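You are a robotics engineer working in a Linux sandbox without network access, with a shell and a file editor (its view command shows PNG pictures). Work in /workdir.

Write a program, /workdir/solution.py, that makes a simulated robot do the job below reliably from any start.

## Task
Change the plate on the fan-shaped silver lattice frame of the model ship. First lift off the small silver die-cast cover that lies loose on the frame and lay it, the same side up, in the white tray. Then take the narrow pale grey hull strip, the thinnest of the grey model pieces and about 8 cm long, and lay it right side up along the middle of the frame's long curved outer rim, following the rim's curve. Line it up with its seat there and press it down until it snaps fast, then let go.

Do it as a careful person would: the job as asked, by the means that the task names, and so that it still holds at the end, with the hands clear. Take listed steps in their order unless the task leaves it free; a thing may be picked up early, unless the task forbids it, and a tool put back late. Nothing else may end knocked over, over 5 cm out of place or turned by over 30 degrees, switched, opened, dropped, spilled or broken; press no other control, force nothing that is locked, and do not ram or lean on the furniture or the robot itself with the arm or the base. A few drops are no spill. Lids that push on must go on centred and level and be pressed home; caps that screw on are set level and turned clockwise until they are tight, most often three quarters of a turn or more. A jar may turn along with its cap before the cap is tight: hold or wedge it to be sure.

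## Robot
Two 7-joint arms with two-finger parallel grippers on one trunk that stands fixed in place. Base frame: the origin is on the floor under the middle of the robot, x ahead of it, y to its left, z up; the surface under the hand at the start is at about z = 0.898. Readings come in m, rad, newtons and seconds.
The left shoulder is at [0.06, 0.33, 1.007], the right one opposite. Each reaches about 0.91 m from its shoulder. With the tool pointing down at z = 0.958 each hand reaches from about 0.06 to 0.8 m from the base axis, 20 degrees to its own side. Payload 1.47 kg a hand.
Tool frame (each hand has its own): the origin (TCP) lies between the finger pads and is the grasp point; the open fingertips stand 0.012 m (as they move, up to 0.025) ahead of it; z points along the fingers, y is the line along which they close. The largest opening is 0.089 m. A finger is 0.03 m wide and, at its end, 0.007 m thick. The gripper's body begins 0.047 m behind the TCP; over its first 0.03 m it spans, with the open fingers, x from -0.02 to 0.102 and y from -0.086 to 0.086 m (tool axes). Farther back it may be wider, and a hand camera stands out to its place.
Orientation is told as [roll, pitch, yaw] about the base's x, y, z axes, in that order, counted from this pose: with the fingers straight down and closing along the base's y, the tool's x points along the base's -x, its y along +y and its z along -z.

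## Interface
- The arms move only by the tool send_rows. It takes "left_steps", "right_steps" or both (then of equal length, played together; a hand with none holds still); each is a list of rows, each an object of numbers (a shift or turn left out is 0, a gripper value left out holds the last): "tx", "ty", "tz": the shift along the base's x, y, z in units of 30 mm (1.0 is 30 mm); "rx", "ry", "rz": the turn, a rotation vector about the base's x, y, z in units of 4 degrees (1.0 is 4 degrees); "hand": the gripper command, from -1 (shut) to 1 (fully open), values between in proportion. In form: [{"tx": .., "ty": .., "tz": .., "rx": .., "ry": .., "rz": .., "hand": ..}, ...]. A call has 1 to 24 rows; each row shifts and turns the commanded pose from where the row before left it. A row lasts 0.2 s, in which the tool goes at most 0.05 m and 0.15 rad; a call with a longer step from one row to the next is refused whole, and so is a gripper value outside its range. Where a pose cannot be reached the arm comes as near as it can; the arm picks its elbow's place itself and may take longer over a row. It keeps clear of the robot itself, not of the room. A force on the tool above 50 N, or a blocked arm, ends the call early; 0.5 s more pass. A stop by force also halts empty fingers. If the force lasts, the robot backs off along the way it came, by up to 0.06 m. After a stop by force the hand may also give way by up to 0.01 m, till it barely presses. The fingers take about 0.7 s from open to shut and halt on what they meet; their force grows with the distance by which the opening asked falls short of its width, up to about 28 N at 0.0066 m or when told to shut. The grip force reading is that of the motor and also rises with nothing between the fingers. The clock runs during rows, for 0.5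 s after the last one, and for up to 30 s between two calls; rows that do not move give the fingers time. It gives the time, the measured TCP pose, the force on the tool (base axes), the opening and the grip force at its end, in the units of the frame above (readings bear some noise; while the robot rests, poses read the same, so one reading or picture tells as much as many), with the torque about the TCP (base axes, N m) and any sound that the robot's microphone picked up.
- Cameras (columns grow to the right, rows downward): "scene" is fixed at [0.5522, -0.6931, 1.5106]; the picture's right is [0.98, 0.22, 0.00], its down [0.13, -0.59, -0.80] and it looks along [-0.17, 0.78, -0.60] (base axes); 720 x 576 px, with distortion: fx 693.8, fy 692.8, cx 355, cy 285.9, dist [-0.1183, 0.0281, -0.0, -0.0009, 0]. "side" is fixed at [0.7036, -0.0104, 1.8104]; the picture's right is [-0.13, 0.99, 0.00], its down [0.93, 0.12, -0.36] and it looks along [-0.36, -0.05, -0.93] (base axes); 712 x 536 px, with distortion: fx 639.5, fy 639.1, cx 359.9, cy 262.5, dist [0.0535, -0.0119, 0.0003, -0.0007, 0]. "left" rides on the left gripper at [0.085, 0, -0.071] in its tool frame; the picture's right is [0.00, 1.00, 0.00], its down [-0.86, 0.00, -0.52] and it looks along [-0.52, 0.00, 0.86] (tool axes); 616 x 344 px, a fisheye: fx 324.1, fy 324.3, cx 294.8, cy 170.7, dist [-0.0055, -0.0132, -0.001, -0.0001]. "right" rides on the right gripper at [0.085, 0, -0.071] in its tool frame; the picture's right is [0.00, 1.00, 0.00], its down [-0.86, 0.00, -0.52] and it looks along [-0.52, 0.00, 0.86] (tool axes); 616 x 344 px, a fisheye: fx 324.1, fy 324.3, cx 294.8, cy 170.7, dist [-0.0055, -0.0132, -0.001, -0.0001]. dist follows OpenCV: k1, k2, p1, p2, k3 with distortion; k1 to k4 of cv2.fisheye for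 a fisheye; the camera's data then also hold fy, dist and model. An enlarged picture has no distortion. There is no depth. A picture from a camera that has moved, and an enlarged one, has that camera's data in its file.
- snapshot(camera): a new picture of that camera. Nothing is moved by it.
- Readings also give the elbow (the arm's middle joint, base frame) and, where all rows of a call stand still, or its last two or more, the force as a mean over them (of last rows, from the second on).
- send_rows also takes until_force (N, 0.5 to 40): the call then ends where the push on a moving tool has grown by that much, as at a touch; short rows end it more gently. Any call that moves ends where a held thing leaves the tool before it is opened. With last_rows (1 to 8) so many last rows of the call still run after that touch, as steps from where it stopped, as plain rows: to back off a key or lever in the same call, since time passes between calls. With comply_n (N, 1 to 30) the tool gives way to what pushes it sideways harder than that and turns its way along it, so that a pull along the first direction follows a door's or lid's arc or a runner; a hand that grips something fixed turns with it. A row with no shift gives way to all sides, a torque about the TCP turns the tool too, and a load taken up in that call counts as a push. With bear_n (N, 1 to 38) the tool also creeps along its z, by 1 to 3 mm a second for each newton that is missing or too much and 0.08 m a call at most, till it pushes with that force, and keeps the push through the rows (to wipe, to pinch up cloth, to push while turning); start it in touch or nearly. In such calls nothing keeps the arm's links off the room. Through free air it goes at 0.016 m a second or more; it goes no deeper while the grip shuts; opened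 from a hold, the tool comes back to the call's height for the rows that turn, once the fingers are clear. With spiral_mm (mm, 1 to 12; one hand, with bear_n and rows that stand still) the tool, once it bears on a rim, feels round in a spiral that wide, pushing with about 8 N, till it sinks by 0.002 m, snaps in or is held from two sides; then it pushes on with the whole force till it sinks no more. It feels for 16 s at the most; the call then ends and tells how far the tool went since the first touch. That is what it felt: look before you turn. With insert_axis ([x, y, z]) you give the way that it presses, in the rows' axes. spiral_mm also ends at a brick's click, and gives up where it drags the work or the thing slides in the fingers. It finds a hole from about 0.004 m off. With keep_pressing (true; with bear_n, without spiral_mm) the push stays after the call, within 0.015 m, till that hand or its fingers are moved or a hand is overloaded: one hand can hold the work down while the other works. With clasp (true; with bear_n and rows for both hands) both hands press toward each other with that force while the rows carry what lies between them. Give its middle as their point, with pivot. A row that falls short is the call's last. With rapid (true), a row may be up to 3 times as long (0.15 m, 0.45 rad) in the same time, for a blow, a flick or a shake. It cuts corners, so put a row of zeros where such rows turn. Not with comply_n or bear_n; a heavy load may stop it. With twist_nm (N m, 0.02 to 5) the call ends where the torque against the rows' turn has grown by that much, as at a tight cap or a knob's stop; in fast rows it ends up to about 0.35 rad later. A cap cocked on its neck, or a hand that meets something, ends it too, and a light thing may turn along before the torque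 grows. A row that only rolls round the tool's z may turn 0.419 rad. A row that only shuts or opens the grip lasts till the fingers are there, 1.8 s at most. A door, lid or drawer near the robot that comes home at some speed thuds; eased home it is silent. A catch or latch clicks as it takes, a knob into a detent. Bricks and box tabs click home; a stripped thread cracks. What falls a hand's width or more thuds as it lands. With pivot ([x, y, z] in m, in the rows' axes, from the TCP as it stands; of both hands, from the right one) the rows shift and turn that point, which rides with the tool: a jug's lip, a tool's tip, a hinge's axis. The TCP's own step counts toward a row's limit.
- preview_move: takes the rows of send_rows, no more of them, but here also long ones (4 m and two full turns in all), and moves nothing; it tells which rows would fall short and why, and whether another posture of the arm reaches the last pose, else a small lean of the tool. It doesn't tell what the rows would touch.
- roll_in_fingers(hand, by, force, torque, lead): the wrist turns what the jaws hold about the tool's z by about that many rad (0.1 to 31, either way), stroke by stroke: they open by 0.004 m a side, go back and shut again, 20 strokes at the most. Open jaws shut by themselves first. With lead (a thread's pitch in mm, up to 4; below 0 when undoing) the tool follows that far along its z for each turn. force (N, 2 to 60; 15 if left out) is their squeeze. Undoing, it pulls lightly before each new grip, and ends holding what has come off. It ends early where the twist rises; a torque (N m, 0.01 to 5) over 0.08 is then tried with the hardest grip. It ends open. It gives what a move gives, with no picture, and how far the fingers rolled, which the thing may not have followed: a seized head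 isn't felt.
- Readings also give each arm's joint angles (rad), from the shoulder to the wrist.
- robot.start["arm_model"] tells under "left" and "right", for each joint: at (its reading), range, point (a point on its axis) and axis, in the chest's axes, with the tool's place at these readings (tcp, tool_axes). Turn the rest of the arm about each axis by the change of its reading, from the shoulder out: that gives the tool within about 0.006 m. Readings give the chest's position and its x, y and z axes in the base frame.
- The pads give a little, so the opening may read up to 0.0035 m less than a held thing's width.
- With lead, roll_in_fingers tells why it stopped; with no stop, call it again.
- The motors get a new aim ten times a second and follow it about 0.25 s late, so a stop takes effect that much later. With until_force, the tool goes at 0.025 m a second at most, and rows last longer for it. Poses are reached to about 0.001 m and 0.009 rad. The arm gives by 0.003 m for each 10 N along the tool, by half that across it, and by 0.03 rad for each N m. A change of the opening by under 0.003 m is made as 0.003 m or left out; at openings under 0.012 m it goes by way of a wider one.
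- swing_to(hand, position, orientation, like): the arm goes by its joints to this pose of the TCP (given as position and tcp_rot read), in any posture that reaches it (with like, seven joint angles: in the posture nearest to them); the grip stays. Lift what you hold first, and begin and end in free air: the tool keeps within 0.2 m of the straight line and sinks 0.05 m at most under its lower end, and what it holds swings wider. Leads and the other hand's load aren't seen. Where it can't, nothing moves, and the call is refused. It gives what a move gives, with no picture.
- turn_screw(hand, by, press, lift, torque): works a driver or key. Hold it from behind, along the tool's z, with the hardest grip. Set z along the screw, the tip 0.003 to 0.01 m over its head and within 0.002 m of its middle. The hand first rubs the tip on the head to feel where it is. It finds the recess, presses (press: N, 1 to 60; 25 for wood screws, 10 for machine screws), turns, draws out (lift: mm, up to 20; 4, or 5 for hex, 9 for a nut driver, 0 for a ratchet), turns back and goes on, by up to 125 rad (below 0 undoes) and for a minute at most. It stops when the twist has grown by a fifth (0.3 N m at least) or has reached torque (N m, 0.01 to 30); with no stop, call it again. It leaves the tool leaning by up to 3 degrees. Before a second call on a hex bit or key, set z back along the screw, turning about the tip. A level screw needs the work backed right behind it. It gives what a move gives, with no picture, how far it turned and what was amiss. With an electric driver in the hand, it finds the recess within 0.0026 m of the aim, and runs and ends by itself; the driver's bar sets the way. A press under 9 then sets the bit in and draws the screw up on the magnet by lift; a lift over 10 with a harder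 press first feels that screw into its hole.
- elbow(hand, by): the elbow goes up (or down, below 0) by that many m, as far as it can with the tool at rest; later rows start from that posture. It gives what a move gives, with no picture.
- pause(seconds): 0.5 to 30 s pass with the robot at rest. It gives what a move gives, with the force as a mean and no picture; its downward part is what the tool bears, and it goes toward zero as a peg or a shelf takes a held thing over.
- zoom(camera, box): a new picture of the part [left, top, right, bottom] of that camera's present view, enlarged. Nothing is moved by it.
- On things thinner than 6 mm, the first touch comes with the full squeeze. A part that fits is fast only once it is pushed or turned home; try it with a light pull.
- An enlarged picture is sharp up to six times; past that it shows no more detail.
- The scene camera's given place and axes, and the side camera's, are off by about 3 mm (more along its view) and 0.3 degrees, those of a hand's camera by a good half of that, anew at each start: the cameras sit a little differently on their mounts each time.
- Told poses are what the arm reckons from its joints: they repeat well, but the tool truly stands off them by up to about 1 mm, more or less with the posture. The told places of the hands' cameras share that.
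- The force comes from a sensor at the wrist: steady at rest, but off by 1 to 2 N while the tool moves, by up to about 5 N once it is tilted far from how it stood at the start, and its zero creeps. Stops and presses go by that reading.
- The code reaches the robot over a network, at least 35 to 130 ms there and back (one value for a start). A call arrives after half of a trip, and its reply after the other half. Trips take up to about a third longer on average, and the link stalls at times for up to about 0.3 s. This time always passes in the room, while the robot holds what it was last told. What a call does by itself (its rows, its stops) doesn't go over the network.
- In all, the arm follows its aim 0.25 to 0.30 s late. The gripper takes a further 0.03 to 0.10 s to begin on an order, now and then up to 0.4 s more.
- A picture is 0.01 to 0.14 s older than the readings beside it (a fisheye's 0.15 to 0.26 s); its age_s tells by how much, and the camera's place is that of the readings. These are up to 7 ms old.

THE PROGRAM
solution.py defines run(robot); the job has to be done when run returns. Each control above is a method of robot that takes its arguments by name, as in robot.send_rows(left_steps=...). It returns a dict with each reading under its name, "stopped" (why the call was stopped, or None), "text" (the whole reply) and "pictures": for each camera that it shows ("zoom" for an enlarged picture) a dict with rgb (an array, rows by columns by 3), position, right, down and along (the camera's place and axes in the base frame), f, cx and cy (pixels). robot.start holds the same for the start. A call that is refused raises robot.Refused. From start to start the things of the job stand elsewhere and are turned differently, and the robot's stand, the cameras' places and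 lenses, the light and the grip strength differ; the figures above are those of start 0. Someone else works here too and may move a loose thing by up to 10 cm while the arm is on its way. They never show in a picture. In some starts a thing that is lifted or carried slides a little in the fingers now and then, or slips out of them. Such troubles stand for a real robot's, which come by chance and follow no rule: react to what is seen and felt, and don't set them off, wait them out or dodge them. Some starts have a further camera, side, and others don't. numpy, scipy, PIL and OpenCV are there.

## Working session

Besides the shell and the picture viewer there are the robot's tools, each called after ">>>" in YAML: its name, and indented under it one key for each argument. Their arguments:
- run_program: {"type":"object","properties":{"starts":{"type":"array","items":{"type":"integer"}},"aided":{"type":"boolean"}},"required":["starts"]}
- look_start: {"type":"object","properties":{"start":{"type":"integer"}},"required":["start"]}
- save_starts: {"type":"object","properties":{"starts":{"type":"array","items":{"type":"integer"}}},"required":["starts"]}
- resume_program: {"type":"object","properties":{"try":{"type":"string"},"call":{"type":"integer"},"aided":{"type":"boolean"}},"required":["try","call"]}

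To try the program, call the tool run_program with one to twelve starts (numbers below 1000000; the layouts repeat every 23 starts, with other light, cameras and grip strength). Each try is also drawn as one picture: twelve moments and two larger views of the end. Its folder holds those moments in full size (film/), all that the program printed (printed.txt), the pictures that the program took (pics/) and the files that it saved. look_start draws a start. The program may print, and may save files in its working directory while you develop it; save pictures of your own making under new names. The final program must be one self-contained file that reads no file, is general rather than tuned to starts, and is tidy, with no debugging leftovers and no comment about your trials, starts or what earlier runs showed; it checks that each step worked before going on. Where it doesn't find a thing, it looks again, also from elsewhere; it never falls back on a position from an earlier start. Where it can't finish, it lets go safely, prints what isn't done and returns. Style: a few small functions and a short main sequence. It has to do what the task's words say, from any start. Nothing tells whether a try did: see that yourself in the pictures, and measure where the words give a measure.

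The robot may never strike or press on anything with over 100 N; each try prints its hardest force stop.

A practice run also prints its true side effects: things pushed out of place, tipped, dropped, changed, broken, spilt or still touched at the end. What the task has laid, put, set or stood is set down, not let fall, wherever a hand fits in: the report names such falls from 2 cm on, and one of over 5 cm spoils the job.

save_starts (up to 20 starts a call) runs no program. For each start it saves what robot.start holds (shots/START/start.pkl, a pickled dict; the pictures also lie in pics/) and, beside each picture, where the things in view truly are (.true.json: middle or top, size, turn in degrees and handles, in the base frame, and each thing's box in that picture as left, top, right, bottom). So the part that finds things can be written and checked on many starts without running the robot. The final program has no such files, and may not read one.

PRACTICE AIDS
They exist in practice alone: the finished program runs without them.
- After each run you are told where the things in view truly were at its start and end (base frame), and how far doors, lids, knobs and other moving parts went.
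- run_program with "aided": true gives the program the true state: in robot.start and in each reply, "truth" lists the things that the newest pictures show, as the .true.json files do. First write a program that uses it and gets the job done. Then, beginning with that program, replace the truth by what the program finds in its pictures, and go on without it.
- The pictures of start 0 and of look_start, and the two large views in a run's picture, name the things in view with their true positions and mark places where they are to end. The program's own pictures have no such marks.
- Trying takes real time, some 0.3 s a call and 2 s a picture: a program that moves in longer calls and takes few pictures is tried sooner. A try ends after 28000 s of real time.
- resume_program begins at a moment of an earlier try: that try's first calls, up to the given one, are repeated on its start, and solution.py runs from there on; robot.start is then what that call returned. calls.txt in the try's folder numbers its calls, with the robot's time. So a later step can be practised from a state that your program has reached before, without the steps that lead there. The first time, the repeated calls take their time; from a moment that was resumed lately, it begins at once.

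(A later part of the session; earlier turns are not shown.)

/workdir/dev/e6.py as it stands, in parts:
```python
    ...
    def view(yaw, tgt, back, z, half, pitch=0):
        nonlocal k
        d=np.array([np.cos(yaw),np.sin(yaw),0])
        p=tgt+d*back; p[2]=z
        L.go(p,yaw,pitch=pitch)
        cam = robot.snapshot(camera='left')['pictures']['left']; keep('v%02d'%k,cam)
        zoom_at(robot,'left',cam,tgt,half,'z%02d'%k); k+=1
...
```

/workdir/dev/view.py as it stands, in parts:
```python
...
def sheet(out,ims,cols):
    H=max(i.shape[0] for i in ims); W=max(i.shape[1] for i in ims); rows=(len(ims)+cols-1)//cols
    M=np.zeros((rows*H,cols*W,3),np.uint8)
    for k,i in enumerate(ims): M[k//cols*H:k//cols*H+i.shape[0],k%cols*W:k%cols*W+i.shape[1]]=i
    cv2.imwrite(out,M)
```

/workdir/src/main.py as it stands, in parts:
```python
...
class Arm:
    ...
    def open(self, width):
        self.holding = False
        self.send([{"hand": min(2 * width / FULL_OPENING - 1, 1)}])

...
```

```bash
cd /workdir && awk '/^ 7[5-9] |^ 8[0-9] /{f=1} f' runs/094_start79/log.txt | head -150 | cut -c1-210
```

```text
 75 112.2 L send<open n=1  p=[429.9, 144.1, 922.6] rot=[0.0, 0.0, 86.6] F=[-0.4, 0.3, 0.9] op=9.2 g=18  
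      TRUE narrow hull strip ([0.429, 0.141, 0.899], -93.0, 178)
 76 113.8 L send<follow n=5  p=[430.1, 144.0, 941.1] rot=[-0.1, 0.1, 86.5] F=[-0.3, 0.0, 0.0] op=9.2 g=19  
      TRUE narrow hull strip ([0.429, 0.142, 0.917], -93.0, 178)
 77 117.4 L send<follow n=24  p=[412.8, 77.4, 941.2] rot=[-0.1, -0.1, -150.3] F=[-0.2, 0.0, 0.2] op=6.0 g=0 STOP the held thing left the tool; the commanded pose is now the measured one 
      TRUE narrow hull strip ([0.413, 0.089, 0.902], -20.0, 90)
 78 118.4 L send<open n=1  p=[412.7, 77.4, 941.2] rot=[-0.1, -0.1, -150.3] F=[-0.5, 0.0, 0.3] op=15.1 g=0  
 79 119.8 L send<follow n=4  p=[412.4, 77.5, 956.3] rot=[-0.1, -0.1, -150.3] F=[-0.5, 0.2, 0.2] op=15.1 g=0  
 80 120.7 L send<follow n=1  p=[412.0, 77.9, 982.9] rot=[0.0, 0.0, -150.3] F=[-0.1, 0.1, 0.2] op=15.1 g=0  
 81 122.1 L send<open n=1  p=[412.7, 77.3, 982.9] rot=[-0.1, -0.1, -150.3] F=[-0.4, 0.2, 0.3] op=88.8 g=0  
 82 122.9 L send<follow n=1  p=[412.2, 78.2, 1017.9] rot=[-0.1, 0.0, -150.3] F=[-0.5, 0.3, 0.1] op=88.8 g=0  
 83 snapshot {'camera': 'scene'}
 84 snapshot {'camera': 'right'}
 85 snapshot {'camera': 'left'}
 86 snapshot {'camera': 'side'}
      find strip (408.6 -53.2 901.0 | -0.01 0.03 -90.49) 0.67 0.61
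      findg strip (408.8 -52.9 900.9 | 0.00 0.03 -90.96) 0.65 0.62
      find strip (511.0 -18.7 901.1 | -0.02 -0.03 -174.67) 0.69 0.68
      find strip (467.2 -53.4 899.3 | 0.00 -0.06 89.11) 0.51 0.50
      findg strip (451.0 -52.6 899.9 | 0.00 -0.05 89.13) 0.54 0.47
      find strip (388.4 -50.6 901.2 | -0.00 -0.00 -90.87) 0.66 0.62
      findg strip (471.7 -47.7 901.1 | -0.00 0.00 88.99) 0.72 0.65
 87 zoom {'camera': 'side', 'box': [291, 302, 359, 336]}
      findZ strip (451.4 -105.7 901.3 | 0.41 -0.04 74.06) 0.61 0.38
      findZ UPT (463.9 -49.2 900.1 | 5.16 -0.35 -89.19) 0.38 0.35
      findZg strip (457.7 -49.1 901.1 | 2.87 -0.10 -90.98) 0.45 0.41
      findZg UPT (458.5 -48.3 900.2 | -4.58 0.15 90.79) 0.45 0.44
 88 zoom {'camera': 'scene', 'box': [261, 302, 351, 347]}
      findZ strip (413.2 -52.3 901.1 | -7.21 12.98 -97.01) 0.56 0.46
      findZ UPT (393.5 -14.0 900.3 | -7.00 16.39 -78.87) 0.50 0.49
      findZg strip (413.5 -52.2 901.2 | -8.20 15.74 -98.03) 0.55 0.52
      findZg UPT (418.3 -50.0 900.4 | 4.21 -16.02 87.01) 0.52 0.48
 89 zoom {'camera': 'side', 'box': [320, 285, 389, 320]}
      findZ strip (439.7 -48.1 901.2 | 0.20 0.16 89.27) 0.50 0.45
      findZ UPT (444.9 6.0 900.0 | -1.85 -34.07 -73.14) 0.46 0.45
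      findZg strip (440.3 -48.2 901.3 | -0.12 0.02 89.00) 0.63 0.42
      findZg UPT (432.9 -48.2 900.5 | -0.03 0.00 90.66) 0.49 0.40
 90 zoom {'camera': 'scene', 'box': [230, 325, 322, 372]}
      findZ strip (464.1 -106.6 901.3 | 2.79 -11.13 71.72) 0.51 0.47
      findZ UPT (464.8 -107.6 900.4 | 0.86 -11.25 75.18) 0.51 0.48
      findZg strip (482.3 -49.1 901.2 | 5.47 -15.69 84.50) 0.49 0.48
      findZg UPT (454.3 -49.8 900.4 | 3.18 -16.16 88.07) 0.52 0.52
 91 zoom {'camera': 'side', 'box': [305, 321, 374, 356]}
      findZ strip (479.1 -47.9 901.2 | 0.15 0.05 88.34) 0.35 0.32
      findZ UPT (457.3 -59.4 900.5 | 0.05 -0.15 177.91) 0.35 0.32
      findZg strip (481.4 -48.2 901.4 | 0.39 0.02 88.97) 0.41 0.37
      findZg UPT (487.4 -48.2 900.5 | -0.61 -0.44 90.51) 0.38 0.36
 92 zoom {'camera': 'scene', 'box': [290, 307, 380, 352]}
      findZ strip (413.1 -52.3 901.1 | -7.15 12.68 -96.99) 0.58 0.48
      findZ UPT (408.8 -52.9 900.4 | -4.70 12.79 -93.32) 0.54 0.52
      findZg strip (412.0 -49.5 901.2 | 6.55 -15.33 83.47) 0.59 0.44
      findZg UPT (415.3 -50.1 900.3 | 1.76 -16.06 89.27) 0.58 0.47
      find frame (529.3 -48.8 904.0 | 0.11 -0.23 0.51) 0.81 0.58
      find frame (512.6 -52.7 905.0 | 0.02 0.03 0.09) 0.87 0.58
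      find frame (518.3 -47.2 907.2 | -0.10 -0.03 0.12) 0.73 0.42
      find frame (519.0 -49.3 910.4 | 0.01 0.06 0.01) 0.84 0.64
 93 134.5 L send<open n=1  p=[412.4, 77.9, 1017.8] rot=[-0.1, -0.1, -150.3] F=[-0.4, 0.0, 0.4] op=24.4 g=0  
 94 136.3 L send<follow n=5  p=[411.8, -50.3, 955.9] rot=[0.0, 0.0, 173.4] F=[-0.4, -0.1, -0.1] op=24.4 g=0  
 95 snapshot {'camera': 'left'}
 96 zoom {'camera': 'left', 'box': [164, 123, 424, 253]}
      findZ strip (369.4 -46.5 894.0 | 3.10 21.32 90.10) 0.47 0.43
      findZ UPT (394.5 -46.5 893.3 | -3.11 24.96 89.18) 0.55 0.55
      findZg strip (384.9 -49.2 893.7 | 0.20 -27.10 -90.25) 0.39 0.39
      findZg UPT (427.4 -102.7 898.2 | -0.62 -16.57 76.28) 0.38 0.38
 97 138.0 L send<follow n=1  p=[411.9, -50.3, 967.7] rot=[0.0, 0.0, 173.5] F=[-0.4, 0.3, 0.1] op=24.4 g=0  
 98 139.1 L send<follow n=2  p=[412.2, -49.0, 1008.1] rot=[0.0, 0.0, 173.5] F=[-0.3, 0.1, 0.0] op=24.4 g=0  
 99 snapshot {'camera': 'left'}
100 zoom {'camera': 'left', 'box': [195, 89, 397, 191]}
      findZ strip (404.8 -2.0 899.8 | -0.64 -17.71 -75.02) 0.44 0.37
      findZ UPT (402.5 -2.3 899.1 | -5.75 -16.85 -70.00) 0.50 0.44
      findZg strip (435.1 -103.5 899.4 | 0.62 -19.48 74.00) 0.43 0.33
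      findZg UPT (439.9 -105.1 899.0 | -0.99 -10.11 76.49) 0.41 0.32
101 141.0 L send<open n=1  p=[412.3, -49.1, 1008.2] rot=[0.0, 0.0, 173.5] F=[-0.1, 0.2, 0.1] op=0.0 g=23  
102 143.2 L send<follow n=8  p=[408.9, -72.3, 953.5] rot=[0.0, -0.1, 173.5] F=[-0.2, 0.0, 0.3] op=0.0 g=23  
103 144.5 L send<follow n=3  p=[409.3, -70.9, 936.0] rot=[0.0, 0.0, 173.5] F=[-0.3, 0.0, 0.4] op=0.0 g=23  
104 145.9 L send<follow n=4  p=[413.1, -43.6, 936.4] rot=[0.1, 0.0, 173.5] F=[-0.6, 0.2, 0.2] op=0.0 g=23  
105 147.7 L send<follow n=6  p=[412.5, -43.7, 982.8] rot=[0.1, 0.0, 173.5] F=[-0.5, -0.1, 0.2] op=0.0 g=22  
106 148.7 L send<open n=1  p=[412.6, -43.7, 982.8] rot=[0.1, 0.0, 173.5] F=[-0.4, -0.1, 0.2] op=10.0 g=0  
107 150.1 L send<follow n=4  p=[412.5, -43.5, 998.5] rot=[0.1, 0.1, 173.5] F=[-0.5, 0.0, 0.0] op=10.0 g=0  
108 151.6 L send<open n=1  p=[412.2, -43.5, 997.7] rot=[0.1, 0.0, 173.5] F=[-0.4, 0.0, 0.4] op=88.8 g=0  
109 152.4 L send<follow n=1  p=[411.9, -43.0, 1018.1] rot=[0.0, 0.0, 173.5] F=[-0.3, -0.1, 0.4] op=88.8 g=0  
110 snapshot {'camera': 'scene'}
111 snapshot {'camera': 'right'}
112 snapshot {'camera': 'left'}
113 snapshot {'camera': 'side'}
      find strip (452.5 -166.7 901.1 | 0.00 -0.03 59.54) 0.65 0.63
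      findg strip (395.4 -88.7 901.3 | 0.01 -0.02 74.08) 0.60 0.58
      find strip (418.6 -156.9 901.4 | 0.00 -0.01 -120.60) 0.71 0.68
      find strip (393.4 -142.5 898.8 | -0.00 -0.05 59.05) 0.46 0.45
      findg strip (379.8 -88.6 897.0 | -0.01 -0.04 74.14) 0.46 0.43
      find strip (389.1 -139.3 901.1 | -0.00 0.01 -121.16) 0.65 0.62
      findg strip (386.7 -134.9 901.1 | 0.00 -0.01 58.70) 0.72 0.65
114 zoom {'camera': 'side', 'box': [234, 269, 302, 302]}
      findZ strip (393.7 -138.0 900.9 | 2.05 -29.44 57.92) 0.47 0.29
      findZ UPT (389.4 -135.7 900.1 | -0.48 -28.72 60.99) 0.47 0.39
      findZg strip (395.3 -139.0 900.9 | 1.87 -30.79 58.04) 0.42 0.30
      findZg UPT (394.1 -141.2 900.1 | -0.12 30.41 -119.34) 0.42 0.31
115 zoom {'camera': 'side', 'box': [222, 301, 290, 335]}
      findZ strip (437.0 -163.0 900.9 | 2.08 -29.60 57.93) 0.49 0.49
      findZ UPT (457.0 -177.6 900.1 | -0.48 33.14 -119.92) 0.51 0.50
      findZg strip (455.1 -173.3 900.9 | 1.38 -33.75 58.50) 0.45 0.43
      findZg UPT (456.9 -177.5 900.1 | -0.43 33.77 -119.88) 0.46 0.45
116 zoom {'camera': 'scene', 'box': [250, 285, 338, 329]}
      findZ strip (380.0 -127.8 901.2 | -0.15 10.41 -120.53) 0.52 0.48
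      findZ UPT (414.2 -52.9 900.4 | -4.29 15.08 -93.04) 0.54 0.48
      findZg strip (376.1 -122.0 901.4 | 6.68 -10.42 51.55) 0.56 0.49
      findZg UPT (372.9 -124.7 900.4 | -1.03 10.93 -120.28) 0.53 0.49
      find frame (529.3 -48.9 904.1 | 0.12 -0.27 0.50) 0.81 0.54
      find frame (512.6 -52.8 905.1 | 0.02 0.00 0.07) 0.76 0.52
      find frame (518.5 -48.1 907.6 | -0.00 -0.08 0.13) 0.77 0.43
      find frame (518.9 -49.2 910.0 | -0.02 0.03 0.02) 0.60 0.41
117 162.5 L send<open n=1  p=[411.5, -43.7, 1018.4] rot=[-0.2, 0.3, 173.5] F=[-0.3, 0.1, 0.2] op=23.6 g=0  
118 164.1 L send<follow n=5  p=[376.9, -122.2, 955.5] rot=[-0.2, -0.2, 141.2] F=[-0.5, 0.3, 0.4] op=23.6 g=0  
119 snapshot {'camera': 'left'}
120 zoom {'camera': 'left', 'box': [168, 124, 428, 254]}
      findZ strip (415.4 -91.7 901.5 | 4.89 10.68 78.32) 0.48 0.42
      findZ UPT (416.1 -91.1 900.1 | 4.73 9.25 79.62) 0.43 0.22
      findZg strip (412.5 -95.4 900.9 | 1.51 -2.67 -111.52) 0.15 0.15
      findZg UPT (407.1 -91.6 899.0 | 2.25 -10.28 -108.16) 0.26 0.15
121 165.8 L send<follow n=1  p=[376.8, -121.9, 967.3] rot=[-0.1, -0.2, 141.4] F=[0.0, -0.1, -0.2] op=23.6 g=0  
122 166.8 L send<follow n=2  p=[375.7, -122.7, 1008.2] rot=[-0.1, 0.0, 141.4] F=[-0.2, 0.1, 0.0] op=23.6 g=0  
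123 snapshot {'camera': 'left'}
124 zoom {'camera': 'left', 'box': [194, 88, 397, 189]}
      findZ strip (374.5 -80.6 899.8 | 1.12 18.98 75.29) 0.42 0.42
      findZ UPT (405.3 -91.4 899.2 | -3.73 -15.84 -101.50) 0.42 0.33
      findZg strip (389.4 -136.5 898.3 | 2.14 -2.51 -120.58) 0.27 0.25
      findZg UPT (399.1 -89.7 898.7 | -2.41 -18.40 -102.26) 0.31 0.28
125 168.7 L send<open n=1  p=[375.7, -122.7, 1008.3] rot=[-0.1, 0.0, 141.4] F=[0.0, 0.2, 0.2] op=0.0 g=23  
126 170.9 L send<follow n=8  p=[362.4, -139.0, 953.4] rot=[0.4, -0.1, 141.9] F=[-0.4, 0.1, 0.3] op=0.0 g=23  
127 172.2 L send<follow n=3  p=[362.0, -139.6, 935.4] rot=[0.0, 0.1, 141.4] F=[-0.5, -0.1, 0.2] op=0.0 g=23  
128 173.6 L send<follow n=4  p=[380.3, -117.0, 936.4] rot=[0.0, 0.1, 141.4] F=[-0.4, 0.1, 0.2] op=0.0 g=23  
129 175.4 L send<follow n=6  p=[379.8, -117.4, 983.1] rot=[-0.1, 0.1, 141.4] F=[-0.3, 0.1, 0.0] op=0.0 g=23  
130 176.4 L send<open n=1  p=[379.7, -117.3, 983.1] rot=[-0.1, 0.1, 141.9] F=[-0.3, 0.1, 0.1] op=10.0 g=0  
131 177.8 L send<follow n=4  p=[379.8, -117.8, 998.3] rot=[0.0, 0.1, 141.9] F=[-0.2, 0.0, 0.1] op=10.0 g=0  
132 179.7 L send<open n=1  p=[379.7, -117.8, 998.0] rot=[-0.1, 0.1, 141.9] F=[-0.1, 0.2, -0.1] op=88.8 g=0  
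133 180.5 L send<follow n=1  p=[379.5, -117.4, 1018.9] rot=[-0.1, 0.1, 141.9] F=[-0.1, 0.2, -0.2] op=88.8 g=0  
134 snapshot {'camera': 'scene'}
135 snapshot {'camera': 'right'}
136 snapshot {'camera': 'left'}
137 snapshot {'camera': 'side'}
      find strip (467.0 -178.8 901.0 | -0.00 0.05 -120.98) 0.65 0.63
      findg strip (375.1 -122.4 900.8 | 0.00 -0.05 57.93) 0.49 0.46
      find strip (428.2 -162.2 901.4 | 0.00 -0.01 -121.26) 0.70 0.69
      find strip (399.8 -42.1 898.2 | -0.00 0.06 89.13) 0.48 0.46
      find strip (454.4 -177.1 901.2 | -0.00 0.01 -121.63) 0.67 0.65
      findg strip (381.6 -11.8 901.2 | -0.01 -0.01 -76.18) 0.70 0.59
138 zoom {'camera': 'side', 'box': [300, 251, 367, 285]}
      findZ strip (397.7 -6.7 900.8 | 0.55 -33.63 -76.06) 0.51 0.47
      findZ UPT (375.6 30.4 900.1 | -1.34 -30.95 -58.46) 0.47 0.43
      findZg strip (380.5 33.6 900.9 | 0.80 -14.30 -61.21) 0.45 0.39
```

```bash
cd /workdir && grep -n "TRUE narrow" runs/094_start79/log.txt | cut -c1-150; ls runs/094_start79/pics | wc -l
```

```text
4:      TRUE narrow hull strip ([0.399, 0.198, 0.899], -90.0, 0)
99:      TRUE narrow hull strip ([0.4, 0.198, 0.899], -91.0, 0)
101:      TRUE narrow hull strip ([0.4, 0.198, 0.918], -91.0, 0)
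103:      TRUE narrow hull strip ([0.428, 0.141, 0.899], -94.0, 178)
135:      TRUE narrow hull strip ([0.429, 0.141, 0.899], -93.0, 178)
137:      TRUE narrow hull strip ([0.429, 0.142, 0.917], -93.0, 178)
139:      TRUE narrow hull strip ([0.413, 0.089, 0.902], -20.0, 90)
4451:      TRUE narrow hull strip ([0.41, 0.084, 0.899], -19.0, 0)
4488:      TRUE narrow hull strip ([0.41, 0.084, 0.899], -21.0, 0)
4490:      TRUE narrow hull strip ([0.41, 0.085, 0.918], -20.0, 0)
4492:      TRUE narrow hull strip ([0.401, 0.166, 0.899], 41.0, 178)
4522:      TRUE narrow hull strip ([0.402, 0.165, 0.899], 42.0, 178)
4524:      TRUE narrow hull strip ([0.401, 0.165, 0.918], 42.0, 178)
4526:      TRUE narrow hull strip ([0.404, 0.033, 0.916], 119.0, 174)
4528:      TRUE narrow hull strip ([0.404, 0.033, 0.91], 119.0, 175)
4530:      TRUE narrow hull strip ([0.404, 0.033, 0.91], 119.0, 176)
4532:      TRUE narrow hull strip ([0.404, 0.033, 0.909], 119.0, 176)
4541:      TRUE narrow hull strip ([0.403, 0.032, 0.909], 118.0, 176)
4543:      TRUE narrow hull strip ([0.403, 0.032, 0.918], 118.0, 176)
4545:      TRUE narrow hull strip ([0.413, 0.209, 0.918], 95.0, 176)
4547:      TRUE narrow hull strip ([0.414, 0.192, 0.909], -92.0, 16)
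4549:      TRUE narrow hull strip ([0.411, 0.191, 0.899], -93.0, 0)
4577:      TRUE narrow hull strip ([0.412, 0.191, 0.899], -94.0, 0)
4579:      TRUE narrow hull strip ([0.412, 0.191, 0.918], -94.0, 0)
4581:      TRUE narrow hull strip ([0.483, -0.056, 0.918], -91.0, 0)
4583:      TRUE narrow hull strip ([0.483, -0.056, 0.917], -91.0, 0)
4586:      TRUE narrow hull strip ([0.489, -0.052, 0.919], -91.0, 0)
4588:      TRUE narrow hull strip ([0.489, -0.052, 0.918], -91.0, 0)
4594:      TRUE narrow hull strip ([0.513, -0.052, 0.916], -89.0, 0)
4596:      TRUE narrow hull strip ([0.513, -0.052, 0.91], -89.0, 0)
4637:      TRUE narrow hull strip ([0.514, -0.052, 0.91], -89.0, 0)
4639:      TRUE narrow hull strip ([0.514, -0.052, 0.928], -89.0, 0)
4641:      TRUE narrow hull strip ([0.413, 0.185, 0.928], -90.0, 0)
4643:      TRUE narrow hull strip ([0.414, 0.184, 0.904], -90.0, 0)
4645:      TRUE narrow hull strip ([0.414, 0.184, 0.901], -90.0, 1)
4647:      TRUE narrow hull strip ([0.414, 0.184, 0.901], -90.0, 0)
4649:      TRUE narrow hull strip ([0.413, 0.184, 0.899], -90.0, 0)
4774:      TRUE narrow hull strip ([0.414, 0.185, 0.899], -91.0, 1)
4776:      TRUE narrow hull strip ([0.414, 0.184, 0.918], -91.0, 0)
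4778:      TRUE narrow hull strip ([0.49, -0.05, 0.918], -91.0, 0)
4780:      TRUE narrow hull strip ([0.489, -0.05, 0.918], -91.0, 0)
4783:      TRUE narrow hull strip ([0.489, -0.05, 0.917], -91.0, 0)
4787:      TRUE narrow hull strip ([0.514, -0.051, 0.915], -90.0, 0)
4790:      TRUE narrow hull strip ([0.514, -0.051, 0.91], -90.0, 0)
4804:      TRUE narrow hull strip ([0.514, -0.051, 0.909], -90.0, 0)
1920
```

```bash
cd /workdir && sed -n 4400,4460p runs/094_start79/log.txt | cut -c1-170 | grep -v findZ; echo ......; sed -n 4578,4660p runs/094_start79/log.txt | cut -c1-190; cat dev/view.py
```

```text
      findg strip (412.0 88.7 902.2 | -0.00 0.01 -111.00) 0.62 0.31
      find strip (422.2 -158.4 901.1 | -0.00 0.01 -120.90) 0.62 0.60
      findg strip (379.7 -134.2 901.0 | 0.00 0.01 -121.52) 0.70 0.69
1501 zoom {'camera': 'side', 'box': [234, 265, 301, 299]}
1502 zoom {'camera': 'side', 'box': [356, 276, 424, 310]}
1503 zoom {'camera': 'side', 'box': [224, 294, 291, 328]}
1504 zoom {'camera': 'side', 'box': [228, 326, 297, 360]}
1505 zoom {'camera': 'left', 'box': [420, 0, 616, 97]}
      find frame (529.3 -48.8 904.2 | 0.14 -0.24 0.49) 0.64 0.52
      find frame (512.6 -53.0 905.2 | -0.01 -0.01 0.05) 0.85 0.56
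      find frame (516.9 -50.1 907.1 | -0.02 0.01 0.17) 0.73 0.45
1506 2019.2 L send<open n=1  p=[492.1, -49.3, 983.7] rot=[-0.1, -0.1, 0.7] F=[0.1, -0.3, 0.5] op=24.0 g=0  
1507 2020.9 L send<follow n=5  p=[411.4, 90.9, 955.4] rot=[-0.2, 0.0, -16.6] F=[0.0, -0.1, 0.6] op=24.0 g=0  
1508 snapshot {'camera': 'left'}
1509 zoom {'camera': 'left', 'box': [162, 120, 422, 250]}
1510 2022.6 L send<follow n=1  p=[411.0, 91.1, 968.7] rot=[-0.1, 0.1, -16.5] F=[0.0, -0.3, 0.5] op=24.0 g=0  
1511 2023.4 L send<follow n=1  p=[410.9, 90.4, 1007.7] rot=[-0.2, 0.0, -16.0] F=[0.3, -0.3, 0.1] op=24.0 g=0  
1512 snapshot {'camera': 'left'}
1513 zoom {'camera': 'left', 'box': [191, 86, 395, 189]}
1514 2025.2 L send<open n=1  p=[411.0, 90.4, 1007.5] rot=[-0.1, 0.1, -16.0] F=[0.1, -0.3, 0.4] op=0.0 g=22  
1515 2027.4 L send<follow n=8  p=[418.1, 111.1, 953.9] rot=[0.3, -0.1, -16.4] F=[0.0, -0.5, 0.4] op=0.0 g=22  
1516 2028.8 L send<follow n=4  p=[416.8, 111.8, 928.3] rot=[-0.3, -0.2, -15.9] F=[0.2, -0.3, 0.5] op=0.0 g=23  
1517 2030.2 L send<follow n=4  p=[408.5, 84.0, 928.7] rot=[0.0, 0.2, -16.5] F=[0.0, -0.3, 0.6] op=0.0 g=22  
      TRUE narrow hull strip ([0.41, 0.084, 0.899], -19.0, 0)
1518 2032.2 L send<follow n=7  p=[410.3, 85.0, 984.1] rot=[-0.1, 0.2, -16.5] F=[0.1, -0.4, 0.6] op=0.0 g=23  
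1519 2033.3 L send<open n=1  p=[410.3, 85.2, 984.4] rot=[-0.1, 0.2, -16.4] F=[0.1, -0.2, 0.4] op=10.0 g=0  
1520 2034.7 L send<follow n=4  p=[410.1, 85.0, 999.3] rot=[-0.1, 0.1, -16.4] F=[0.0, -0.5, 0.3] op=10.0 g=0  
1521 2036.1 L send<open n=1  p=[410.1, 85.0, 999.1] rot=[-0.1, 0.2, -16.4] F=[0.0, -0.4, 0.2] op=88.8 g=0  
1522 2036.9 L send<follow n=1  p=[410.1, 84.7, 1018.1] rot=[0.3, -0.1, -16.5] F=[-0.1, -0.3, 0.4] op=88.8 g=0  
1523 snapshot {'camera': 'scene'}
1524 snapshot {'camera': 'right'}
1525 snapshot {'camera': 'left'}
1526 snapshot {'camera': 'side'}
......
1594 2141.8 L send<follow n=5  p=[412.0, 195.2, 941.7] rot=[-0.1, 0.0, 87.3] F=[-0.4, 0.2, 0.3] op=9.6 g=18  
      TRUE narrow hull strip ([0.412, 0.191, 0.918], -94.0, 0)
1595 2145.0 L send<follow n=13  p=[482.5, -51.9, 941.3] rot=[0.0, -0.1, 89.9] F=[-0.1, -0.2, 0.4] op=9.6 g=18  
      TRUE narrow hull strip ([0.483, -0.056, 0.918], -91.0, 0)
1596 snapshot {'camera': 'left'}
      TRUE narrow hull strip ([0.483, -0.056, 0.917], -91.0, 0)
      fit frame (512.7 -53.0 905.1 | 0.00 0.00 0.02) -> (518.9 -50.2 907.2 | -0.04 -0.08 0.06) 0.64
1597 2146.0 L send<follow n=1  p=[488.6, -48.0, 942.3] rot=[0.0, 0.0, 89.9] F=[-0.3, -0.3, 0.5] op=9.6 g=18  
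      TRUE narrow hull strip ([0.489, -0.052, 0.919], -91.0, 0)
1598 snapshot {'camera': 'left'}
      TRUE narrow hull strip ([0.489, -0.052, 0.918], -91.0, 0)
      fit frame (518.9 -50.2 907.2 | -0.04 -0.08 0.06) -> (518.7 -50.7 906.9 | 0.07 0.02 0.05) 0.66
1599 zoom {'camera': 'left', 'box': [163, 168, 423, 298]}
      fit seat (516.2 -48.8 908.4 | 0.00 0.00 0.05) -> (515.8 -47.4 908.0 | -0.00 -0.00 0.34) 0.88
      fit strip (490.0 -47.8 919.9 | 0.00 0.00 -0.04) -> (492.1 -47.8 919.9 | 0.00 -0.00 -0.99) 0.65
1600 2147.4 L send<follow n=3  p=[512.3, -48.2, 939.3] rot=[0.0, 0.0, 91.5] F=[-0.1, -0.2, 0.4] op=9.6 g=18  
      TRUE narrow hull strip ([0.513, -0.052, 0.916], -89.0, 0)
1601 2149.8 L send<touch_down n=12 {'until_force': 2.5} p=[512.5, -48.0, 933.6] rot=[0.0, 0.0, 91.5] F=[-0.2, -0.2, 0.7] op=9.6 g=18 STOP the force on t 
      TRUE narrow hull strip ([0.513, -0.052, 0.91], -89.0, 0)
1602 2151.2 L send<touch_down n=6 {'until_force': 2.5} p=[512.7, -48.1, 933.6] rot=[0.0, 0.0, 91.5] F=[-0.4, 0.0, 1.1] op=9.6 g=18 STOP the force on t 
1603 2152.2 L send<open n=1  p=[512.7, -48.1, 933.5] rot=[0.0, 0.0, 91.5] F=[-0.3, -0.2, 0.4] op=18.7 g=0  
1604 2153.6 L send<follow n=4  p=[513.2, -47.8, 948.5] rot=[0.0, 0.0, 91.5] F=[-0.3, -0.2, 0.1] op=18.7 g=0  
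1605 2154.4 L send<follow n=1  p=[512.8, -48.1, 982.3] rot=[0.0, 0.0, 91.5] F=[0.0, -0.3, 0.0] op=18.7 g=0  
1606 snapshot {'camera': 'left'}
      fit frame (518.7 -50.7 906.9 | 0.07 0.02 0.05) -> (518.6 -50.9 906.6 | 0.13 0.06 0.11) 0.76
1607 zoom {'camera': 'left', 'box': [170, 104, 411, 224]}
      fit strip (516.1 -49.0 909.6 | 0.13 0.06 0.11) -> (516.3 -45.9 909.6 | 0.13 0.06 0.68) 0.88
1608 snapshot {'camera': 'scene'}
1609 snapshot {'camera': 'right'}
1610 snapshot {'camera': 'side'}
      find strip (523.3 -52.7 901.9 | -0.01 0.03 1.26) 0.77 0.63
      findg strip (523.3 -52.4 902.1 | -0.02 0.03 1.21) 0.89 0.69
      find strip (516.5 -43.3 902.7 | 0.02 -0.05 1.65) 0.78 0.68
      findg strip (516.2 -43.3 902.1 | 0.02 -0.02 1.32) 0.55 0.42
      find strip (516.2 -48.4 910.1 | 0.04 0.00 0.44) 0.82 0.78
      findg strip (516.2 -48.9 910.8 | 0.07 0.00 0.55) 0.89 0.44
      find strip (451.3 76.9 901.1 | 0.00 0.01 119.32) 0.69 0.63
      findg strip (452.0 77.5 901.0 | -0.00 0.01 118.83) 0.70 0.69
1611 zoom {'camera': 'scene', 'box': [198, 348, 293, 396]}
      findZ strip (522.9 -52.4 901.3 | -0.03 -2.39 1.16) 0.78 0.73
      findZ UPT (522.6 -56.7 900.5 | 1.50 -1.82 2.16) 0.63 0.39
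      find frame (529.6 -48.9 904.5 | 0.12 -0.29 0.45) 0.57 0.49
      find frame (512.6 -53.3 905.3 | -0.01 -0.02 -0.01) 0.84 0.56
      find frame (518.7 -50.9 906.6 | 0.13 0.06 0.11) 0.65 0.46
1612 2161.4 L send<open n=1  p=[512.9, -47.9, 983.1] rot=[0.0, 0.0, 91.5] F=[-0.2, -0.1, 0.2] op=24.0 g=0  
1613 2162.4 L send<follow n=1  p=[523.0, -52.4, 955.5] rot=[-0.1, 0.1, 91.0] F=[-0.3, -0.2, 0.4] op=24.0 g=0  
1614 snapshot {'camera': 'left'}
1615 zoom {'camera': 'left', 'box': [167, 121, 427, 251]}
      findZ strip (516.0 -46.8 909.1 | 2.11 -0.34 0.54) 0.70 0.48
      findZ UPT (515.8 -48.1 904.1 | 6.14 1.61 2.33) 0.49 0.48
      findZg strip (516.0 -47.2 909.5 | 1.97 -0.25 0.55) 0.83 0.18
      findZg UPT (515.9 -49.2 905.7 | 4.65 2.90 2.64) 0.56 0.19
      fit frame (512.6 -53.3 905.3 | 0.00 0.00 -0.01) -> (518.9 -50.3 906.5 | 0.11 -0.03 0.15) 0.69
1616 2164.2 L send<open n=1  p=[522.9, -52.5, 956.0] rot=[-0.1, 0.1, 91.0] F=[-0.4, 0.0, 0.4] op=18.7 g=0  
1617 2165.4 L send<follow n=3  p=[513.3, -35.3, 943.2] rot=[-0.1, 0.2, 90.5] F=[-0.4, 0.1, 0.4] op=18.7 g=0  
1618 2168.9 L send<touch_down n=24 {'until_force': 2.5} p=[513.4, -35.1, 932.1] rot=[-0.1, 0.1, 90.5] F=[-0.4, -0.2, 0.2] op=18.7 g=0 STOP the force on t 
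1619 2170.2 L send<touch_down n=19 {'until_force': 2.5} p=[513.8, -35.3, 932.1] rot=[-0.1, 0.1, 90.5] F=[-0.1, -0.1, 0.2] op=18.7 g=0 STOP the force on t 
1620 2171.8 L send<straddle n=1  p=[513.7, -35.2, 932.0] rot=[-0.1, 0.2, 90.5] F=[0.0, 1.3, 3.8] op=18.7 g=0  
1621 2173.0 L send<open n=1  p=[513.1, -35.9, 931.7] rot=[0.3, 0.0, 90.4] F=[-1.2, 0.1, 4.4] op=9.2 g=19  
      TRUE narrow hull strip ([0.514, -0.052, 0.91], -89.0, 0)
1622 2175.4 L send<follow n=5  p=[513.5, -35.2, 949.7] rot=[0.3, -0.1, 90.4] F=[-0.1, -0.3, 0.3] op=9.2 g=19  
      TRUE narrow hull strip ([0.514, -0.052, 0.928], -89.0, 0)
1623 2178.8 L send<follow n=13  p=[412.8, 201.6, 949.6] rot=[-0.1, 0.2, 89.4] F=[0.1, -0.2, 0.5] op=9.2 g=18  
      TRUE narrow hull strip ([0.413, 0.185, 0.928], -90.0, 0)
1624 2184.2 L send<touch_down n=24 {'until_force': 2.5} p=[413.4, 201.0, 925.9] rot=[-0.1, 0.2, 89.4] F=[-0.3, 0.0, 0.2] op=9.2 g=18  
      TRUE narrow hull strip ([0.414, 0.184, 0.904], -90.0, 0)
1625 2185.8 L send<touch_down n=13 {'until_force': 2.5} p=[413.4, 201.3, 922.7] rot=[-0.1, 0.2, 89.4] F=[0.0, -0.3, 0.5] op=9.2 g=19 STOP the force on t 
      TRUE narrow hull strip ([0.414, 0.184, 0.901], -90.0, 1)
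1626 2187.1 L send<touch_down n=10 {'until_force': 2.5} p=[413.4, 201.2, 922.7] rot=[-0.1, 0.1, 89.4] F=[-0.3, -0.5, 0.8] op=9.2 g=18 STOP the force on t 
      TRUE narrow hull strip ([0.414, 0.184, 0.901], -90.0, 0)
1627 2188.1 L send<open n=1  p=[413.4, 201.2, 922.9] rot=[-0.1, 0.1, 89.4] F=[0.2, -0.3, 0.9] op=18.4 g=0  
      TRUE narrow hull strip ([0.413, 0.184, 0.899], -90.0, 0)
1628 2189.5 L send<follow n=4  p=[412.9, 201.1, 937.6] rot=[-0.1, 0.2, 89.4] F=[0.0, -0.4, 0.2] op=18.4 g=0  
1629 2190.5 L send<follow n=2  p=[412.8, 201.6, 983.2] rot=[-0.1, 0.2, 89.4] F=[-0.1, -0.1, 0.5] op=18.4 g=0  
1630 snapshot {'camera': 'scene'}
1631 snapshot {'camera': 'right'}
1632 snapshot {'camera': 'left'}
1633 snapshot {'camera': 'side'}
      find strip (426.6 187.6 901.3 | 0.00 0.00 0.35) 0.95 0.43
      findg strip (426.7 187.5 901.4 | 0.01 0.02 0.46) 0.95 0.44
      find strip (453.2 79.7 901.3 | 0.00 0.00 119.89) 0.61 0.12
      find strip (416.4 187.4 901.2 | -0.03 -0.00 -0.20) 0.94 0.35
      findg strip (416.4 187.2 901.8 | -0.03 -0.00 -0.22) 0.94 0.09
import json,sys,glob,os
exec(open('/workdir/src/main.py').read())
def load(p):
    c=json.load(open(p.replace('.png','.json')))
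    for k in ['position','right','down','along','dist']:
        if k in c: c[k]=np.array(c[k])
    c['rgb']=cv2.imread(p)[...,::-1].copy(); return c
def fmt(p):
    return 'None' if p is None else '(%.2f %.2f %.2f | %.2f %.2f %.2f)' % (*(p[:3,3]*1000), *Rotation.from_matrix(p[:3,:3]).as_euler('xyz',degrees=True))
def draw(pic,*pairs,scale=1):
    im=cv2.resize(pic['rgb'][...,::-1].copy(),None,fx=scale,fy=scale,interpolation=cv2.INTER_CUBIC)
    for shape,pose in pairs:
        if pose is None: continue
        P=shape.points@pose[:3,:3].T+pose[:3,3]; N=shape.normals@pose[:3,:3].T
        pixel=np.linalg.norm(pose[:3,3]-pic['position'])/pic['f']; fin=max(1e-3,2.5*pixel)
        off,clear,seen=edge_offsets(pic,P,N,fin,0.7*pixel)
        for (u,v),o,c in zip(project(pic,P),off,clear):
            if abs(u)<5000 and abs(v)<5000: cv2.circle(im,(int(((u+.5)*scale-.5)*16),int(((v+.5)*scale-.5)*16)),16,(0,255,0) if c and abs(o)<0.3*fin else (0,0,255),-1,cv2.LINE_AA,4)
    return im
def sheet(out,ims,cols):
    H=max(i.shape[0] for i in ims); W=max(i.shape[1] for i in ims); rows=(len(ims)+cols-1)//cols
    M=np.zeros((rows*H,cols*W,3),np.uint8)
    for k,i in enumerate(ims): M[k//cols*H:k//cols*H+i.shape[0],k%cols*W:k%cols*W+i.shape[1]]=i
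    cv2.imwrite(out,M)
```

```bash
cd /workdir && ls runs/094_start79/pics | head -120 | tr '\n' ' '
```

```text
000_left.json 000_left.png 000_right.json 000_right.png 000_scene.json 000_scene.png 000_side.json 000_side.png 007_left.json 007_left.png 010_left.json 010_left.png 022_left.json 022_left.png 033_scene.json 033_scene.png 034_right.json 034_right.png 035_left.json 035_left.png 036_side.json 036_side.png 041_scene.json 041_scene.png 042_right.json 042_right.png 043_left.json 043_left.png 044_side.json 044_side.png 048_left.json 048_left.png 049_scene.json 049_scene.png 050_right.json 050_right.png 051_side.json 051_side.png 052_zoom.json 052_zoom.png 056_left.json 056_left.png 057_zoom.json 057_zoom.png 075_scene.json 075_scene.png 076_right.json 076_right.png 077_left.json 077_left.png 078_side.json 078_side.png 079_zoom.json 079_zoom.png 083_left.json 083_left.png 084_zoom.json 084_zoom.png 1002_left.json 1002_left.png 1003_zoom.json 1003_zoom.png 1006_left.json 1006_left.png 1007_zoom.json 1007_zoom.png 100_scene.json 100_scene.png 1017_scene.json 1017_scene.png 1018_right.json 1018_right.png 1019_left.json 1019_left.png 101_right.json 101_right.png 1020_side.json 1020_side.png 1021_zoom.json 1021_zoom.png 1022_zoom.json 1022_zoom.png 1023_zoom.json 1023_zoom.png 1024_zoom.json 1024_zoom.png 1025_zoom.json 1025_zoom.png 1026_zoom.json 1026_zoom.png 1027_zoom.json 1027_zoom.png 1028_zoom.json 1028_zoom.png 1029_zoom.json 1029_zoom.png 102_left.json 102_left.png 1030_zoom.json 1030_zoom.png 1031_zoom.json 1031_zoom.png 1032_zoom.json 1032_zoom.png 103_side.json 103_side.png 1041_scene.json 1041_scene.png 1042_right.json 1042_right.png 1043_left.json 1043_left.png 1044_side.json 1044_side.png 104_zoom.json 104_zoom.png 1051_scene.json 1051_scene.png 1052_right.json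 1052_right.png 
```

```bash
cd /workdir && cat > /tmp/s.py <<'E'
exec(open('dev/view.py').read())
d='runs/094_start79/pics/'
ims=[cv2.imread(d+n+'.png') for n in ('100_scene','102_left','103_side','101_right')]
sheet('m0.png',ims,2)
E
python3 /tmp/s.py; ls runs/094_start79/pics/*.png | sed 's/.*\///' | sort -n | sed -n '20,60p' | tr '\n' ' '
```

```text
052_zoom.png 056_left.png 057_zoom.png 075_scene.png 076_right.png 077_left.png 078_side.png 079_zoom.png 083_left.png 084_zoom.png 100_scene.png 101_right.png 102_left.png 103_side.png 104_zoom.png 105_zoom.png 106_zoom.png 107_zoom.png 108_zoom.png 109_zoom.png 113_left.png 114_zoom.png 118_left.png 119_zoom.png 130_scene.png 131_right.png 132_left.png 133_side.png 134_zoom.png 135_zoom.png 136_zoom.png 140_left.png 141_zoom.png 144_left.png 145_zoom.png 156_scene.png 157_right.png 158_left.png 159_side.png 160_zoom.png 161_zoom.png 
```

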